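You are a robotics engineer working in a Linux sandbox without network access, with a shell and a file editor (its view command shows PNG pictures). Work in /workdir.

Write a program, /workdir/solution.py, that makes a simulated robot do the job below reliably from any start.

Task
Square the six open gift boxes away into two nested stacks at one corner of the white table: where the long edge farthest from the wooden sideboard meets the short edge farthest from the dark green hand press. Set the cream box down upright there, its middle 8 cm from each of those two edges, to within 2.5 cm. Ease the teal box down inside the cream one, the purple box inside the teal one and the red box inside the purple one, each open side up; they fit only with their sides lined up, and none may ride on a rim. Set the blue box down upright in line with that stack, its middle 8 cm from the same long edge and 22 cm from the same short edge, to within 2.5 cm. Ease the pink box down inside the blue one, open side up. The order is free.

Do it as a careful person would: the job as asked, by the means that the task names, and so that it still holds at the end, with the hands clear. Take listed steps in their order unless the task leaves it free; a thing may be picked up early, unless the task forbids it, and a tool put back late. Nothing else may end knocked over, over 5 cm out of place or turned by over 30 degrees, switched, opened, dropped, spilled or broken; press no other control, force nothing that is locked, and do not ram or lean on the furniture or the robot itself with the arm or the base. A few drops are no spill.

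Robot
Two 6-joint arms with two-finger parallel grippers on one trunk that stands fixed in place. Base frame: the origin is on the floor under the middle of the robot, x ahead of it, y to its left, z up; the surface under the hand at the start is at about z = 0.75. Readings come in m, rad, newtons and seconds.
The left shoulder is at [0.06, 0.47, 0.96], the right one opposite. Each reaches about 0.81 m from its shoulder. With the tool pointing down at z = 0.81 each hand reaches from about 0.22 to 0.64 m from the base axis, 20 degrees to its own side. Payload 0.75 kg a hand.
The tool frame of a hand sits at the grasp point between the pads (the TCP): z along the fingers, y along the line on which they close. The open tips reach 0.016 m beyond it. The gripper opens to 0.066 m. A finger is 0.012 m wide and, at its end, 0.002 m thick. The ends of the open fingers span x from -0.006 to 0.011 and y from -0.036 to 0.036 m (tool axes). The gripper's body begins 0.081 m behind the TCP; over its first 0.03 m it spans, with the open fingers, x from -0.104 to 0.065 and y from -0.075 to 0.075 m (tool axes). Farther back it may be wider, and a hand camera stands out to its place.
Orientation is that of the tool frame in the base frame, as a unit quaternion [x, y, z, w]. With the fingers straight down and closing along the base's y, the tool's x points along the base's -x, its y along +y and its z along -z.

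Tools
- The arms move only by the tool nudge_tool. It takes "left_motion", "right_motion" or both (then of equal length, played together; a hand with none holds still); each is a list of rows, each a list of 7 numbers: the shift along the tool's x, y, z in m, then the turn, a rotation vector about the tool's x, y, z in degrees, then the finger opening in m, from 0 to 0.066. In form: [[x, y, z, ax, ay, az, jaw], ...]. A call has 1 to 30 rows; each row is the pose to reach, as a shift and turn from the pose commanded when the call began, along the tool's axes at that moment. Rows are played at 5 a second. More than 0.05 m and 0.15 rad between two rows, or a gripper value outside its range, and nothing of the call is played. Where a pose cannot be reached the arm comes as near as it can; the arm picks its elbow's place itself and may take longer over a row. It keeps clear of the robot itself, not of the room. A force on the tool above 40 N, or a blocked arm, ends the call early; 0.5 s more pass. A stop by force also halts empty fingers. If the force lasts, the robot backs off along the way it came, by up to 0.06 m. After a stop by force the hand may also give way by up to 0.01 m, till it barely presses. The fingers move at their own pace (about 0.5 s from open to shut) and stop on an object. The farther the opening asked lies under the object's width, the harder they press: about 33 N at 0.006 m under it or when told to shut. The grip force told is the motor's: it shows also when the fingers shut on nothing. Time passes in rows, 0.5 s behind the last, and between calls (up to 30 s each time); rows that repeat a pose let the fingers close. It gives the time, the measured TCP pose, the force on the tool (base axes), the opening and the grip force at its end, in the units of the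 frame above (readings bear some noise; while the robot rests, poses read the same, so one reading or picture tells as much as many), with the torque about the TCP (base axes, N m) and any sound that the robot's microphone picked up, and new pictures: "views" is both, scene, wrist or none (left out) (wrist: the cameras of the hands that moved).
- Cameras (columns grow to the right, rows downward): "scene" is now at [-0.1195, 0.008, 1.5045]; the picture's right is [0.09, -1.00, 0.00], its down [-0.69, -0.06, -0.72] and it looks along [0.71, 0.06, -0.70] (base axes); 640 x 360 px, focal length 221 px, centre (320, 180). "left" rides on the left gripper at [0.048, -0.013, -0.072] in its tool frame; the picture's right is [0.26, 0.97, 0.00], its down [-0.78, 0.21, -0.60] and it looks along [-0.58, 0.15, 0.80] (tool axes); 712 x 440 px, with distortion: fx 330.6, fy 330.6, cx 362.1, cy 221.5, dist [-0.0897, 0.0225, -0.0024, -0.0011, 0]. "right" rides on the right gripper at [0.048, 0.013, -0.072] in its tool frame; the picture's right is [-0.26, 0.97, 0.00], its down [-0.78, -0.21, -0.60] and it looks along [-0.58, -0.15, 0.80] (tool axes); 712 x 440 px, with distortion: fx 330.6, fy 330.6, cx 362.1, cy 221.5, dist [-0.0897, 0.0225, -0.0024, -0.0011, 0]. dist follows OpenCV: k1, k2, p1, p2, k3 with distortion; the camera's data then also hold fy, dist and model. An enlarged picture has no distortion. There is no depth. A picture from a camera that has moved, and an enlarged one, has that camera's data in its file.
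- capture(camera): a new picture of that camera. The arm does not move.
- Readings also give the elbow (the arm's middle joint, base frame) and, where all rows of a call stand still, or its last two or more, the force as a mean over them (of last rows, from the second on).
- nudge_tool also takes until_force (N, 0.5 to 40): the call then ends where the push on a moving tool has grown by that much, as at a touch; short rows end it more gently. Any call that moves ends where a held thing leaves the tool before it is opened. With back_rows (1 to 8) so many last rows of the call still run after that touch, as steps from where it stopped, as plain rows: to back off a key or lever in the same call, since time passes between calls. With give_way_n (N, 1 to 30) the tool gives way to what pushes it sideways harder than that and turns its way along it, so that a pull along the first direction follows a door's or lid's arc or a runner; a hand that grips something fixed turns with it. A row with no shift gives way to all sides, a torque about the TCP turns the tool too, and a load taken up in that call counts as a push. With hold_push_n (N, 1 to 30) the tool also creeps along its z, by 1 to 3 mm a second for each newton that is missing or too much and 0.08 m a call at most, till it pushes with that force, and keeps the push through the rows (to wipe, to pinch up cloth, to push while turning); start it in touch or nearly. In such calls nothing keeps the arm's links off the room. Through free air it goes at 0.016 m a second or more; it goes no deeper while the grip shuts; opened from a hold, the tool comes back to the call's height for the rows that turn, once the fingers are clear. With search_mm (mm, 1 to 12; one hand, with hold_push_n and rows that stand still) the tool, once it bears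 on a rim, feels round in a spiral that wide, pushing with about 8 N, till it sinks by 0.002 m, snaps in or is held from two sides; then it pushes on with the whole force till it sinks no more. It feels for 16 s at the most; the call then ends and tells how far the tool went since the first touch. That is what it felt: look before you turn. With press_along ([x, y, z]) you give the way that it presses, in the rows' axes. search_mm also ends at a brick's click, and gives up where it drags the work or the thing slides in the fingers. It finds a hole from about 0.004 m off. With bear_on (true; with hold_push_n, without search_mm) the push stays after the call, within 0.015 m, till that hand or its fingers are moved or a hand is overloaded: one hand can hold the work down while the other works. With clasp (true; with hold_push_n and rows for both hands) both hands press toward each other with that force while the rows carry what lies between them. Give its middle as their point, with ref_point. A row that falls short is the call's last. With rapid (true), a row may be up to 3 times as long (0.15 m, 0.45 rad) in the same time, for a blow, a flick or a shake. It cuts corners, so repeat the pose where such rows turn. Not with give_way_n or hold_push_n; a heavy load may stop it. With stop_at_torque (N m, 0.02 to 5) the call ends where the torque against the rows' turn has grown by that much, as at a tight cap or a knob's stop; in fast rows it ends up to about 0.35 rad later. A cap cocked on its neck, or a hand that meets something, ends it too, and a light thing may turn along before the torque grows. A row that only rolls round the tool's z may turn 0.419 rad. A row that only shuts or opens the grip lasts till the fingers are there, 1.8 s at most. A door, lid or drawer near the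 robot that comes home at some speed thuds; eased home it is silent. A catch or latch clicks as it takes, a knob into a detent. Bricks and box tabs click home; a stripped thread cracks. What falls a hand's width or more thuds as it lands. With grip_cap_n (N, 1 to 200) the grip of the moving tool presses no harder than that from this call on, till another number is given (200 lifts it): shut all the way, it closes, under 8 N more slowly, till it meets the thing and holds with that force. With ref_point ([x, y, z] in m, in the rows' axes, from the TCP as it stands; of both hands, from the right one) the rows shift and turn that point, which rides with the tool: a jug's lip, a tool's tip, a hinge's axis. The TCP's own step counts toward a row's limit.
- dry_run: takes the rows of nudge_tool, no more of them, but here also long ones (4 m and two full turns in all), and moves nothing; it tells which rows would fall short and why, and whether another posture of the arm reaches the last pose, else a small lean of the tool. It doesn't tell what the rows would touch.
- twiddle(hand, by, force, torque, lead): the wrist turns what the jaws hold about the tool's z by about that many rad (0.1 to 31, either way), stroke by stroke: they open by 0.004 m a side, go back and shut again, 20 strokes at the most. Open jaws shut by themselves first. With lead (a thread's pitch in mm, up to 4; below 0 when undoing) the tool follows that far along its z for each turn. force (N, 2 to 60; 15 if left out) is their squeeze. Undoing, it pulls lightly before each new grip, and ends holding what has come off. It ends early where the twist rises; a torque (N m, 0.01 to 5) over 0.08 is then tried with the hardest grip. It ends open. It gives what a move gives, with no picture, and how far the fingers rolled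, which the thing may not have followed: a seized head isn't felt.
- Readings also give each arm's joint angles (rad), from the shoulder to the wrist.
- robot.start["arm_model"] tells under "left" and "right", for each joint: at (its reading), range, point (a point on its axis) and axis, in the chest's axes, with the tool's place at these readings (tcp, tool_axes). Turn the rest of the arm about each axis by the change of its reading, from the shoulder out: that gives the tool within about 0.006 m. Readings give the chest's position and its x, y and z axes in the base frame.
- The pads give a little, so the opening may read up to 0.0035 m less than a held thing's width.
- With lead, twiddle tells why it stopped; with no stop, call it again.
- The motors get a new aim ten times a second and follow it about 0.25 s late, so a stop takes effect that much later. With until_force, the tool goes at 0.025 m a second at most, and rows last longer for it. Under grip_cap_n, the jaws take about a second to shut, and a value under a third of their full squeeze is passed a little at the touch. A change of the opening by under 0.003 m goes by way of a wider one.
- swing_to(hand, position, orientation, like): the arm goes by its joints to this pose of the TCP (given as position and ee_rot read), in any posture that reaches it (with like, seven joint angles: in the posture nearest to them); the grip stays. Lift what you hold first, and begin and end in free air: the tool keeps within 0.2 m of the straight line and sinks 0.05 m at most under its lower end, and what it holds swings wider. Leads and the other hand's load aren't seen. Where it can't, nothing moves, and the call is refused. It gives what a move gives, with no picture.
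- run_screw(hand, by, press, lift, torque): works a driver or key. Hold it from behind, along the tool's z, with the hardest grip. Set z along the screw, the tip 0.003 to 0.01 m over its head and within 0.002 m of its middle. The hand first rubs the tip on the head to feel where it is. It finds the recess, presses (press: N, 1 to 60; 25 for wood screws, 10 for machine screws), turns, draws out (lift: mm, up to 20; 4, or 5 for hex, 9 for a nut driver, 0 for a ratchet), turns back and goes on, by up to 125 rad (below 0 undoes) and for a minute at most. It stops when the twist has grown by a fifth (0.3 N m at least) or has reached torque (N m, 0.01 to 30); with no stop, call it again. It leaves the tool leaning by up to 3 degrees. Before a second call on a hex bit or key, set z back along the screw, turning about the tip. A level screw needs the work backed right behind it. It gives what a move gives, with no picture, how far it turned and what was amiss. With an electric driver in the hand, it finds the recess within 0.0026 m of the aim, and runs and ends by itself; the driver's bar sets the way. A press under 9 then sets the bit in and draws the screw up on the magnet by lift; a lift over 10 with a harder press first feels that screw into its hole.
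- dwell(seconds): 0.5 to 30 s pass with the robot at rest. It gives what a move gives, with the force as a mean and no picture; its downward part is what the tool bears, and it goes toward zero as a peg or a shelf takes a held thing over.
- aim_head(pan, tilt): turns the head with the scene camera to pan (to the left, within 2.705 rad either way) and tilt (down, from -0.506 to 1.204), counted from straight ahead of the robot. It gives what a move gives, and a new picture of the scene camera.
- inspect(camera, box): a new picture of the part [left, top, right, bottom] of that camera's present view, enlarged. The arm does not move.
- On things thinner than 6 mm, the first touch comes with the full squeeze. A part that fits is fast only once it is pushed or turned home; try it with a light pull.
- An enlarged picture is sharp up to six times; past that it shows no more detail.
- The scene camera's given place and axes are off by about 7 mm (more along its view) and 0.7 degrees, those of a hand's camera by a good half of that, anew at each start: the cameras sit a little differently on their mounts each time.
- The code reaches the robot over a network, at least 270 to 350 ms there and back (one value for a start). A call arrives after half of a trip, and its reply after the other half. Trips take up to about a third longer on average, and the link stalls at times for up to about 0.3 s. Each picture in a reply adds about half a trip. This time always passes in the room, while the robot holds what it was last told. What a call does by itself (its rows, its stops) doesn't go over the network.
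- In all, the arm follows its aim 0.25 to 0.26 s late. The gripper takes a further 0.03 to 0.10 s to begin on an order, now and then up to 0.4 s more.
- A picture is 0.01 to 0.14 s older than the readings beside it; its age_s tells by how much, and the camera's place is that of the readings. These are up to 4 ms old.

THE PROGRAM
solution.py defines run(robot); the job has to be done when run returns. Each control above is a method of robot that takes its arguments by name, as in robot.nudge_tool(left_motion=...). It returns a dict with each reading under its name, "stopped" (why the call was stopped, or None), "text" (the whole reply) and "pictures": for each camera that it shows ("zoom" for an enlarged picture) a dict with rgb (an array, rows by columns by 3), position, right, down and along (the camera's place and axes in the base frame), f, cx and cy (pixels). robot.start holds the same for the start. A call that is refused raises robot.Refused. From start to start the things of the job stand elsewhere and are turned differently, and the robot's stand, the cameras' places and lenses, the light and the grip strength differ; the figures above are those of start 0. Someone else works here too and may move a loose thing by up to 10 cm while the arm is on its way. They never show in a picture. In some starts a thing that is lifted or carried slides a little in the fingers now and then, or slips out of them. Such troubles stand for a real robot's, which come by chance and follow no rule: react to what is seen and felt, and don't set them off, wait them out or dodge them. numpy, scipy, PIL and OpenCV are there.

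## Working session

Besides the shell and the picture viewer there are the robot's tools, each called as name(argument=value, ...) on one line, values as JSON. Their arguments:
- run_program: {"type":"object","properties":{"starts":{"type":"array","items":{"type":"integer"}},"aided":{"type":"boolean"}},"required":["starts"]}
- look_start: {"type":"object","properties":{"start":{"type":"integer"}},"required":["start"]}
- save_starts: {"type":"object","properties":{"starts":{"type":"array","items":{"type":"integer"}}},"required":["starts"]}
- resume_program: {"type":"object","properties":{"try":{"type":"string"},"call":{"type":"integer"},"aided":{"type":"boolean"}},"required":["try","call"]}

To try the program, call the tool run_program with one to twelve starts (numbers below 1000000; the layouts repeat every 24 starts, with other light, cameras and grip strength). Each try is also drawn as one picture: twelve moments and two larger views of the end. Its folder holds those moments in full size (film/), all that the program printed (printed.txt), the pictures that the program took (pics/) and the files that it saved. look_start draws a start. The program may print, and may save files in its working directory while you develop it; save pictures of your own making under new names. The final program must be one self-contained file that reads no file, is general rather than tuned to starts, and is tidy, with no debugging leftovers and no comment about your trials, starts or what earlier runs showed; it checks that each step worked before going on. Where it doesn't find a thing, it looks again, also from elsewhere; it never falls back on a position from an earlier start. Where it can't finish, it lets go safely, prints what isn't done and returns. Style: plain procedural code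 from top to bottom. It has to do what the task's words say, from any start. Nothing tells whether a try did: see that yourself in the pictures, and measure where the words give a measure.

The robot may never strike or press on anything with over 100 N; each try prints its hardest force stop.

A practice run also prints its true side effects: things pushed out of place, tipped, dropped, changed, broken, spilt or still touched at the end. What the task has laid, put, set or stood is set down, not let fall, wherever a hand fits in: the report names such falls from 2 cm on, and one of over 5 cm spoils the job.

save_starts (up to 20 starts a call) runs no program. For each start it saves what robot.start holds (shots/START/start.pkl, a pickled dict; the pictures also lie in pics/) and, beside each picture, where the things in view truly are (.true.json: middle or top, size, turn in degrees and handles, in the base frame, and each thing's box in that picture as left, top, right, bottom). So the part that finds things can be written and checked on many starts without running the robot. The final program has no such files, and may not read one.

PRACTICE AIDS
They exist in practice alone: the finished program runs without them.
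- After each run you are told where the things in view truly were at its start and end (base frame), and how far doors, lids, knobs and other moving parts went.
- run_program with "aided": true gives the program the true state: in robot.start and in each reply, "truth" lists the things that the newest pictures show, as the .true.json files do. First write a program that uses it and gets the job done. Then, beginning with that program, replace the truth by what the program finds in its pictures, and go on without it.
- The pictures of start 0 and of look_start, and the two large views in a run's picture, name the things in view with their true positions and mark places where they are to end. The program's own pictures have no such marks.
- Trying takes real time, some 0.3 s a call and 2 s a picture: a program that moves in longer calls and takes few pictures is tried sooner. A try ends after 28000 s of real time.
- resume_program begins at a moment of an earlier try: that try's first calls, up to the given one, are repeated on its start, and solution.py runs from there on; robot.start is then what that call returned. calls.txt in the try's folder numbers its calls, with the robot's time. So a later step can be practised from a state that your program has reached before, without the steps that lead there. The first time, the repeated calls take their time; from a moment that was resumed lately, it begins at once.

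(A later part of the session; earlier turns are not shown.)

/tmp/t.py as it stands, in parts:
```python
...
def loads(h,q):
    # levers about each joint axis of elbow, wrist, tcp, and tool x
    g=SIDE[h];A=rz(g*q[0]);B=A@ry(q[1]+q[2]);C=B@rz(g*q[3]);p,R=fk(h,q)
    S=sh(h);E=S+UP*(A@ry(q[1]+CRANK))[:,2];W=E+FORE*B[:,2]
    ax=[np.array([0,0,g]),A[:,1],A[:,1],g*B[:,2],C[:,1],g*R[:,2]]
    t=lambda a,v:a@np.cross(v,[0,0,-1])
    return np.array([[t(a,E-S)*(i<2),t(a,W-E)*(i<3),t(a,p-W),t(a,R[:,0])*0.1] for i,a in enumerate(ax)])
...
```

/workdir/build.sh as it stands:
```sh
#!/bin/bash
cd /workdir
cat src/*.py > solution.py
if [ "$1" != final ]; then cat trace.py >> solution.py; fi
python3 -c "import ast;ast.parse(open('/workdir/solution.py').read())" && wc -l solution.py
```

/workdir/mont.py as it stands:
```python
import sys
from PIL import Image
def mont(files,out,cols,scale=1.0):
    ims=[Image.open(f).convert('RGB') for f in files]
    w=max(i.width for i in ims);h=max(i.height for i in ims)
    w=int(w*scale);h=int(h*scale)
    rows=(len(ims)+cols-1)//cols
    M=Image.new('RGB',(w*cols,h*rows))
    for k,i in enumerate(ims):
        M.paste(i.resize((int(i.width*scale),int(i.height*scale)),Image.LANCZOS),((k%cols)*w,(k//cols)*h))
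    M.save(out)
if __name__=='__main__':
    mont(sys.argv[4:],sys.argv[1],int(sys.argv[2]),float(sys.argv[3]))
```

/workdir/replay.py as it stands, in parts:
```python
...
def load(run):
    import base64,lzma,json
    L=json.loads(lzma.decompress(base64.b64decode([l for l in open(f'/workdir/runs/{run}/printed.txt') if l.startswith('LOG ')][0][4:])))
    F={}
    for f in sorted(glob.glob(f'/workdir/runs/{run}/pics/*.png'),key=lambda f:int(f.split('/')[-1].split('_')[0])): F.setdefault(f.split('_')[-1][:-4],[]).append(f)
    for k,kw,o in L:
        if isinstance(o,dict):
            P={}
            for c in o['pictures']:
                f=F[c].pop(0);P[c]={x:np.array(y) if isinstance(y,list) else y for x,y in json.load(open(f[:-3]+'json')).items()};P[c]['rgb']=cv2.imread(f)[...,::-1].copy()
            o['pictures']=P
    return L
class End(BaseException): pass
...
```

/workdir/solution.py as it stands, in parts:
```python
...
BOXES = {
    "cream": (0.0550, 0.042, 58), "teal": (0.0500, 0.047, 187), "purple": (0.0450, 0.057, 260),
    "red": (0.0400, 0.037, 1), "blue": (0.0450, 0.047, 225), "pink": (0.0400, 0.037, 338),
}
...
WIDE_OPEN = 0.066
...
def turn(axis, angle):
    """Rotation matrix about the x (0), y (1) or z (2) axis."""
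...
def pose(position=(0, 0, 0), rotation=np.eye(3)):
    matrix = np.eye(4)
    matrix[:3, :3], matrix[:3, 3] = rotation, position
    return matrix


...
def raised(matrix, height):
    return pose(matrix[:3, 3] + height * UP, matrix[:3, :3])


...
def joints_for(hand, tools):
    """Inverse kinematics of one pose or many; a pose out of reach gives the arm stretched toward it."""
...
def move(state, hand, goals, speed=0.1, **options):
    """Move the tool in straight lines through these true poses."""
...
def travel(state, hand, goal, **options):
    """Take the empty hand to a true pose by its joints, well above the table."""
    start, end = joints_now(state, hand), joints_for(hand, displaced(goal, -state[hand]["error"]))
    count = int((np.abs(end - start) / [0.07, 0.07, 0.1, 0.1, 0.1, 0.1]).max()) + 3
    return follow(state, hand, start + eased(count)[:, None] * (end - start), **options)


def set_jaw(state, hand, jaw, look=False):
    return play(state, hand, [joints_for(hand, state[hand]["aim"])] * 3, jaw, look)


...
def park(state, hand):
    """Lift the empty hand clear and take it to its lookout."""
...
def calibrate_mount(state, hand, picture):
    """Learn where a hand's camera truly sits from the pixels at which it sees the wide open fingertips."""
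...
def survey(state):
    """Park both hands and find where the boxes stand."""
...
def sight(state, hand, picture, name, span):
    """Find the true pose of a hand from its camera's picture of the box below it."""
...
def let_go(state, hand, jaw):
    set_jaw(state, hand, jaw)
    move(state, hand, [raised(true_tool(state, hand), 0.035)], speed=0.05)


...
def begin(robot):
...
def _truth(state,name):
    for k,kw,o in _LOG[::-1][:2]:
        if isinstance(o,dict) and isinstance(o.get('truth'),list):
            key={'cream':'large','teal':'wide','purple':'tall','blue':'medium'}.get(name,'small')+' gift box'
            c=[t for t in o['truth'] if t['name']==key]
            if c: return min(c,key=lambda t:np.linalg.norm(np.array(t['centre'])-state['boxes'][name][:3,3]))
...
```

View /workdir/v/a.png

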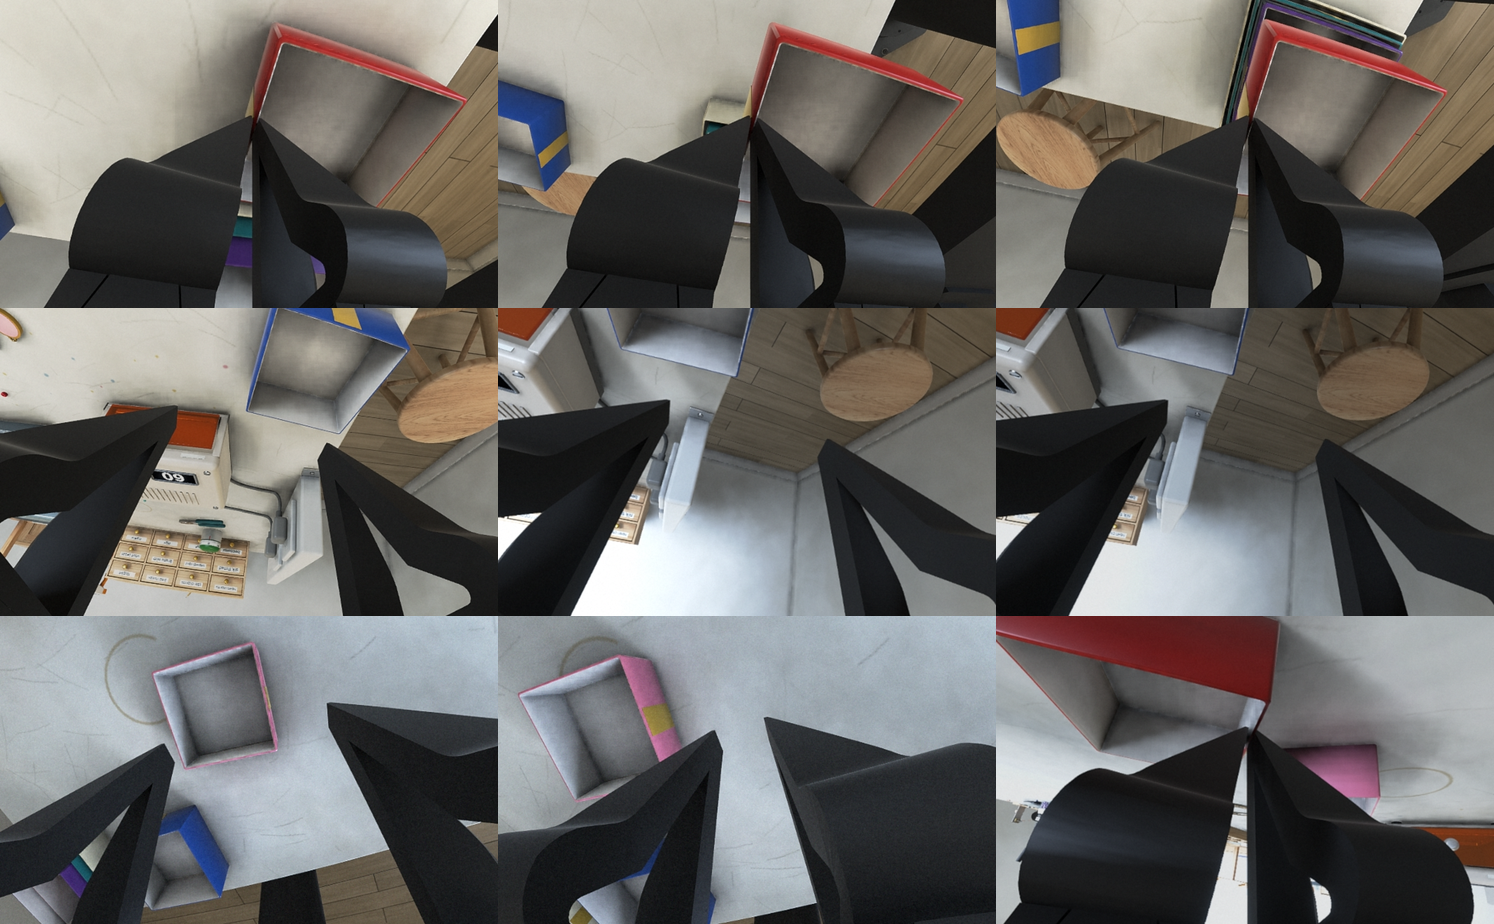

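```bash
cd /workdir && cat > exp_spread.py <<'EOF'
def _run(robot):
    state=begin(robot);survey(state)
    for name,depth in (('red',0.012),('pink',0.022)):
        hand='right';B=state['boxes'];best=None
        for k in range(4):
            g=pose((0,0,BOXES[name][1]-depth+0.016),turn(2,k*np.pi/2)@np.diag([-1.,1,-1]))@pose((-0.0025,0,0))
            q=joints_for(hand,B[name]@g)
            if best is None or abs(q[5]+1)<best[0]: best=(abs(q[5]+1),g)
        g=best[1];_S['grip']=g
        p=travel(state,hand,raised(B[name]@g,0.09),jaw=WIDE_OPEN,look=True);calibrate_mount(state,hand,p);sight(state,hand,p,name,90)
        for h in (0.04,0.0):
            p=move(state,hand,[raised(B[name]@g,h)],jaw=0.04,look=True,speed=0.05)
            try: sight(state,hand,p,name,45)
            except Setback as e: print(e)
        for jaw in (0.05,0.06,0.066):
            set_jaw(state,hand,jaw,look=True);print(jaw,state['readings']['right_width'],state['readings']['right_grasp_force'],_truth(state,name))
        move(state,hand,[raised(B[name]@g,0.03)],look=True,speed=0.03);print('lift',state['readings']['right_width'],state['readings']['right_grasp_force'],_truth(state,name))
        robot.dwell(seconds=10);robot.capture(camera=hand);print('dwell',_truth(state,name))
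        move(state,hand,[raised(B[name]@g,0.0)],look=True,speed=0.03);print('down',_truth(state,name))
        let_go(state,hand,0.04);park(state,hand)
EOF
./build.sh; cat exp_spread.py >> solution.py
```

```text
1153 solution.py
```

run_program(starts=[3], aided=true)

```text
start 3: the program ran to its end; ended at 117 s after 38 calls; force stops 0; side effects: none; picture: runs/010_start3/film.png
truly, at the start (base frame, m): large gift box middle [0.371, -0.006, 0.771], turned -120.0 degrees; table front strip top [0.41, -0.75, 0.75], turned -90.0 degrees; wide gift box middle [0.5, 0.15, 0.773], turned -90.0 degrees; spare box top [0.371, -0.006, 0.754], turned -120.0 degrees; tall gift box middle [0.51, 0.01, 0.778], turned -90.0 degrees; stock box top [0.5, 0.15, 0.754], turned -90.0 degrees; small gift box middle [0.388, -0.17, 0.768], turned 76.0 degrees; stock box top [0.51, 0.01, 0.754], turned -90.0 degrees; medium gift box middle [0.627, 0.072, 0.773], turned -159.0 degrees; small gift box middle [0.511, -0.128, 0.768], turned -161.0 degrees; stock box top [0.627, 0.072, 0.754], turned -159.0 degrees; resin pendant middle [0.613, -0.126, 0.752], turned -110.0 degrees; resin pendant middle [0.613, -0.196, 0.752], turned -60.0 degrees; resin pendant middle [0.623, -0.161, 0.752], turned -85.0 degrees; metal bangle middle [0.625, -0.29, 0.753], turned -90.0 degrees
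truly, at the end (base frame, m): large gift box middle [0.371, -0.006, 0.771], turned -120.0 degrees; table front strip top [0.41, -0.75, 0.75], turned -90.0 degrees; wide gift box middle [0.5, 0.15, 0.773], turned -90.0 degrees; spare box top [0.371, -0.006, 0.754], turned -120.0 degrees; tall gift box middle [0.51, 0.01, 0.778], turned -90.0 degrees; stock box top [0.5, 0.15, 0.754], turned -90.0 degrees; small gift box middle [0.388, -0.169, 0.768], turned 76.0 degrees; medium gift box middle [0.627, 0.072, 0.773], turned -159.0 degrees; small gift box middle [0.512, -0.127, 0.768], turned -161.0 degrees; stock box top [0.627, 0.072, 0.754], turned -159.0 degrees; stray pony bead middle [0.585, -0.35, 0.752], turned -90.0 degrees; metal bangle middle [0.625, -0.29, 0.753], turned -90.0 degrees; resin pendant middle [0.613, -0.196, 0.752], turned -60.0 degrees; resin pendant middle [0.623, -0.161, 0.752], turned -85.0 degrees; ring dish middle [0.635, -0.425, 0.762], turned -90.0 degrees; resin pendant middle [0.613, -0.126, 0.752], turned -110.0 degrees
truly, parts that move: uv lamp start key slides from 0 (shut) to 2 (open) mm: -0 at the start, -0 to -0 on the way, -0 at the end; uv lamp tray slides from 0 (shut) to 95 (open) mm: 0 at the start, 0 to 0 on the way, 0 at the end
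                                                                                                                                                                                                                                                                                                                                                                                                                                                                                                                                                                                                                                                                                                                                                                                                                                                                                                                                                                                                                                                                                                                                                                                                                                                                                                                                                                                                                                                                                                                                                                                                                                                                                                                                                                                                                                                                                                                                                                                                                                                                                                                                                                                                                                                                                                                                                                                                                                                                                                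                                                                            
calls 39 pics 27 cpu 7
```

```bash
cd /workdir && grep -v '^LOG\|^      ' runs/010_start3/printed.txt | cut -c1-200
```

```text
#8 survey t=6 corner [270. 228.] {} errL [-6.4 -3.4  0.5 -1.8  0.3  5.5] errR [-12.6  10.5   7.2   7.1   1.9  -4.9]
#9   sight red 0.97:141 err [-15.7   6.5  -0.3   6.2   3.3  -6.4] miss [-1.9 -4.2 82.6 -0.9  1.5 -1.2]
#10   sight red 0.93:101 err [-15.3   5.4   0.1   5.8   2.8  -7.1] miss [ 0.1 -1.6 40.5 -0.3 -0.5 -1.1]
#11   sight red 0.72:86 err [-14.3   4.8   1.2   5.1   2.6  -7.8] miss [ 0.7 -0.4  0.3 -0.8 -0.1 -0.8]
0.05 0.0499 0.1 {'name': 'small gift box', 'centre': [0.388, -0.17, 0.768], 'size': [0.081, 0.081, 0.037], 'yaw': 76.0, 'tilt': 0, 'foot_top_z': [0.75, 0.787]}
0.06 0.0598 0.0 {'name': 'small gift box', 'centre': [0.388, -0.17, 0.768], 'size': [0.081, 0.081, 0.037], 'yaw': 75.0, 'tilt': 0, 'foot_top_z': [0.75, 0.787]}
0.066 0.0611 0.0 {'name': 'small gift box', 'centre': [0.389, -0.17, 0.769], 'size': [0.081, 0.081, 0.037], 'yaw': 75.0, 'tilt': 0, 'foot_top_z': [0.75, 0.787]}
lift 0.0611 0.0 {'name': 'small gift box', 'centre': [0.386, -0.169, 0.798], 'size': [0.081, 0.081, 0.037], 'yaw': 77.0, 'tilt': 1, 'foot_top_z': [0.779, 0.818]}
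dwell {'name': 'small gift box', 'centre': [0.388, -0.167, 0.802], 'size': [0.081, 0.081, 0.037], 'yaw': 76.0, 'tilt': 1, 'foot_top_z': [0.782, 0.821]}
down {'name': 'small gift box', 'centre': [0.389, -0.168, 0.77], 'size': [0.081, 0.081, 0.037], 'yaw': 76.0, 'tilt': 1, 'foot_top_z': [0.751, 0.789]}
#24   sight pink 0.95:129 err [-15.8   1.    0.5   6.7   3.2  -4.8] miss [-1.3 -1.6 88.6  1.7  0.4  3.5]
#25   sight pink 0.93:100 err [-16.7   1.6  -0.1   6.5   2.8  -5.5] miss [-1.  -0.1 38.6 -0.6 -0.3 -0.6]
#26   sight pink 0.66:94 err [-16.1   0.5   0.9   6.    2.9  -6.5] miss [ 1.3 -0.4  2.3 -0.3 -0.1 -0.4]
0.05 0.0499 0.1 {'name': 'small gift box', 'centre': [0.511, -0.128, 0.768], 'size': [0.081, 0.081, 0.037], 'yaw': -161.0, 'tilt': 0, 'foot_top_z': [0.75, 0.787]}
0.06 0.0531 0.0 {'name': 'small gift box', 'centre': [0.512, -0.128, 0.769], 'size': [0.081, 0.081, 0.037], 'yaw': -161.0, 'tilt': 0, 'foot_top_z': [0.75, 0.788]}
0.066 0.0533 0.0 {'name': 'small gift box', 'centre': [0.511, -0.128, 0.769], 'size': [0.081, 0.081, 0.037], 'yaw': -161.0, 'tilt': 1, 'foot_top_z': [0.75, 0.788]}
lift 0.0533 0.1 {'name': 'small gift box', 'centre': [0.509, -0.126, 0.797], 'size': [0.081, 0.081, 0.037], 'yaw': -160.0, 'tilt': 1, 'foot_top_z': [0.778, 0.816]}
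dwell {'name': 'small gift box', 'centre': [0.51, -0.124, 0.803], 'size': [0.081, 0.081, 0.037], 'yaw': -160.0, 'tilt': 0, 'foot_top_z': [0.784, 0.822]}
down {'name': 'small gift box', 'centre': [0.512, -0.127, 0.768], 'size': [0.081, 0.081, 0.037], 'yaw': -161.0, 'tilt': 0, 'foot_top_z': [0.75, 0.787]}
calls 39 pics 27 cpu 7
```

```bash
cd /workdir && python3 -c "
from replay import *
L=load('010_start3')
for i in list(range(13,20))+list(range(28,35)):
    k,kw,o=L[i];print(i,k,o.get('time'),o.get('right_position'),o.get('right_joint angles'),o.get('right_width'),[t['centre'] for t in o.get('truth',[]) if 'small' in t['name']])
"; python3 replay.py 010_start3 3 0.7 11 14 15 17 29 30
```

```text
Traceback (most recent call last):
  File "<string>", line 3, in <module>
    L=load('010_start3')
  File "/workdir/replay.py", line 5, in load
    L=json.loads(lzma.decompress(base64.b64decode([l for l in open(f'/workdir/runs/{run}/printed.txt') if l.startswith('LOG ')][0][4:])))
                                                  ~~~~~~~~~~~~~~~~~~~~~~~~~~~~~~~~~~~~~~~~~~~~~~~~~~~~~~~~~~~~~~~~~~~~~~~~~~~~~^^^
IndexError: list index out of range
Traceback (most recent call last):
  File "/workdir/replay.py", line 36, in <module>
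    pics(sys.argv[1],[int(a) for a in sys.argv[4:]],int(sys.argv[2]),scale=float(sys.argv[3]))
    ~~~~^^^^^^^^^^^^^^^^^^^^^^^^^^^^^^^^^^^^^^^^^^^^^^^^^^^^^^^^^^^^^^^^^^^^^^^^^^^^^^^^^^^^^^
  File "/workdir/replay.py", line 30, in pics
    L=load(run);ims=[]
  File "/workdir/replay.py", line 5, in load
    L=json.loads(lzma.decompress(base64.b64decode([l for l in open(f'/workdir/runs/{run}/printed.txt') if l.startswith('LOG ')][0][4:])))
                                                  ~~~~~~~~~~~~~~~~~~~~~~~~~~~~~~~~~~~~~~~~~~~~~~~~~~~~~~~~~~~~~~~~~~~~~~~~~~~~~^^^
IndexError: list index out of range
```

View /workdir/v/a.png

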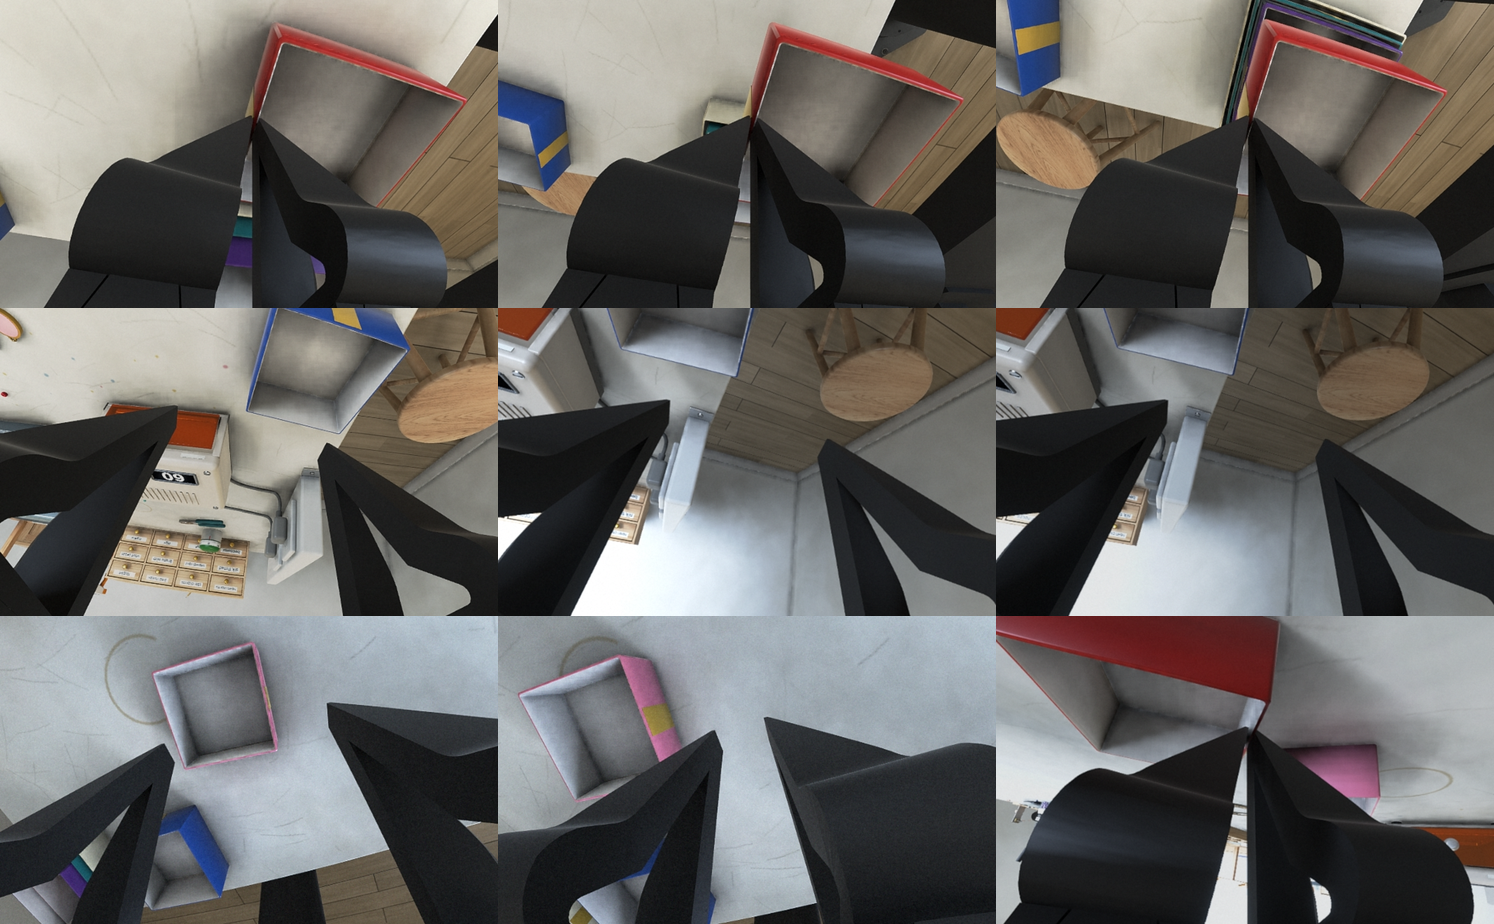

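```bash
cd /workdir && wc runs/010_start3/printed.txt; cut -c1-80 runs/010_start3/printed.txt | tail -5; tail -22 trace.py | cut -c1-150; grep -c LOG runs/010_start3/solution.py
```

```text
  27  450 6107 runs/010_start3/printed.txt
lift 0.0533 0.1 {'name': 'small gift box', 'centre': [0.509, -0.126, 0.797], 'si
dwell {'name': 'small gift box', 'centre': [0.51, -0.124, 0.803], 'size': [0.081
down {'name': 'small gift box', 'centre': [0.512, -0.127, 0.768], 'size': [0.081
                                                                                
calls 39 pics 27 cpu 7
        a=_truth(state,name)
        if a: s+=' TRUE %s %s tilt %s'%(a['centre'],a['foot_top_z'],a['tilt'])
    print(_n(),'  watch',name,_ag(o,name,B),s,'err',state[hand]['error']*_U)
def _shift(state,name,plan,host=None):
    _S['grip']=plan[2]
    if plan[1]: print(_n(),'SHIFT',name,'->',host or plan[3][:2,3]*1e3,plan[1],'cost %.1f lean %.0f'%(plan[0],np.degrees(np.arccos(-plan[2][2,2]))),'q
def _follow(o,state,hand,path,**k):
    if _S.get('joints',0): print(_n(),'      joints miss',(joints_now(state,hand)-path[-1])*1e3,'tool',difference(tool_pose(hand,path[-1]),tool_pose(h
_wrap('survey',_survey);_wrap('sight',_sight);_wrap('check_grip',_grip,_grip0);_wrap('watch_load',_watch);_wrap('shift_box',None,_shift);_wrap('follow
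_run=run
def run(robot):
    t0=_time.process_time()
    try: _run(_Rec(robot))
    except Exception: print(_tb.format_exc())
    finally:
        if not getattr(robot,'replay',0):
            import base64,lzma,json
            K=('stopped','time','position','ee_rot','force','width','joint angles')
            out=[(k,{x:y for x,y in kw.items() if 'motion' not in x},o if isinstance(o,str) else {**{x:(y.tolist() if hasattr(y,'tolist') else y) for 
                  **({'truth':[{x:t[x] for x in ('name','centre','yaw','tilt','foot_top_z')} for t in o['truth'] if 'gift' in t['name']]} if isinstanc
            print('LOG',base64.b64encode(lzma.compress(json.dumps(out).encode())).decode())
        print(' '*3000+'\ncalls',len(_LOG),'pics',sum(len(o.get('pictures',{})) for k,kw,o in _LOG if isinstance(o,dict)),'cpu %.0f'%(_time.process_ti
10
```

```bash
cd /workdir && python3 - <<'EOF'
s=open('trace.py').read()
a=s.index("        if not getattr(robot,'replay',0):");b=s.index("        print(' '*3000")
s=s[:a]+'''        if type(robot).__name__!='Fake':
            _pickle.dump([(k,kw,o if isinstance(o,str) else {**o,'pictures':{c:{**p,'rgb':None} for c,p in o.get('pictures',{}).items()}}) for k,kw,o in _LOG],open('log.pkl','wb'))
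'''+s[b:]
open('trace.py','w').write(s)
s=open('replay.py').read()
s=s.replace("""    import base64,lzma,json
    L=json.loads(lzma.decompress(base64.b64decode([l for l in open(f'/workdir/runs/{run}/printed.txt') if l.startswith('LOG ')][0][4:])))
""","""    L=pickle.load(open(f'/workdir/runs/{run}/log.pkl','rb'))
""")
a=s.index("            P={}");b=s.index("    return L")
s=s[:a]+"            for c,p in o['pictures'].items(): p['rgb']=cv2.imread(F[c].pop(0))[...,::-1].copy()\n"+s[b:]
open('replay.py','w').write(s)
EOF
cd runs/010_start3/pics; ls *right.png | tr '\n' ' '; for f in $(ls *right.json); do python3 -c "
import json;print('$f',json.load(open('$f'))['position'])"; done | sed -n 7,12p; python3 /workdir/mont.py /workdir/v/a.png 3 0.7 $(ls *right.png | sed -n '5p;8p;9p;10p;17p;18p')
```

```text
000_right.png 005_right.png 010_right.png 012_right.png 013_right.png 015_right.png 016_right.png 017_right.png 019_right.png 022_right.png 023_right.png 031_right.png 033_right.png 034_right.png 036_right.png 037_right.png 039_right.png 041_right.png 044_right.png 045_right.png 016_right.json [0.371, -0.2087, 0.8659]
017_right.json [0.371, -0.2086, 0.8655]
019_right.json [0.3704, -0.2085, 0.8945]
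022_right.json [0.3714, -0.2077, 0.8979]
023_right.json [0.3715, -0.2083, 0.8665]
031_right.json [0.5201, -0.1688, 0.9465]
```

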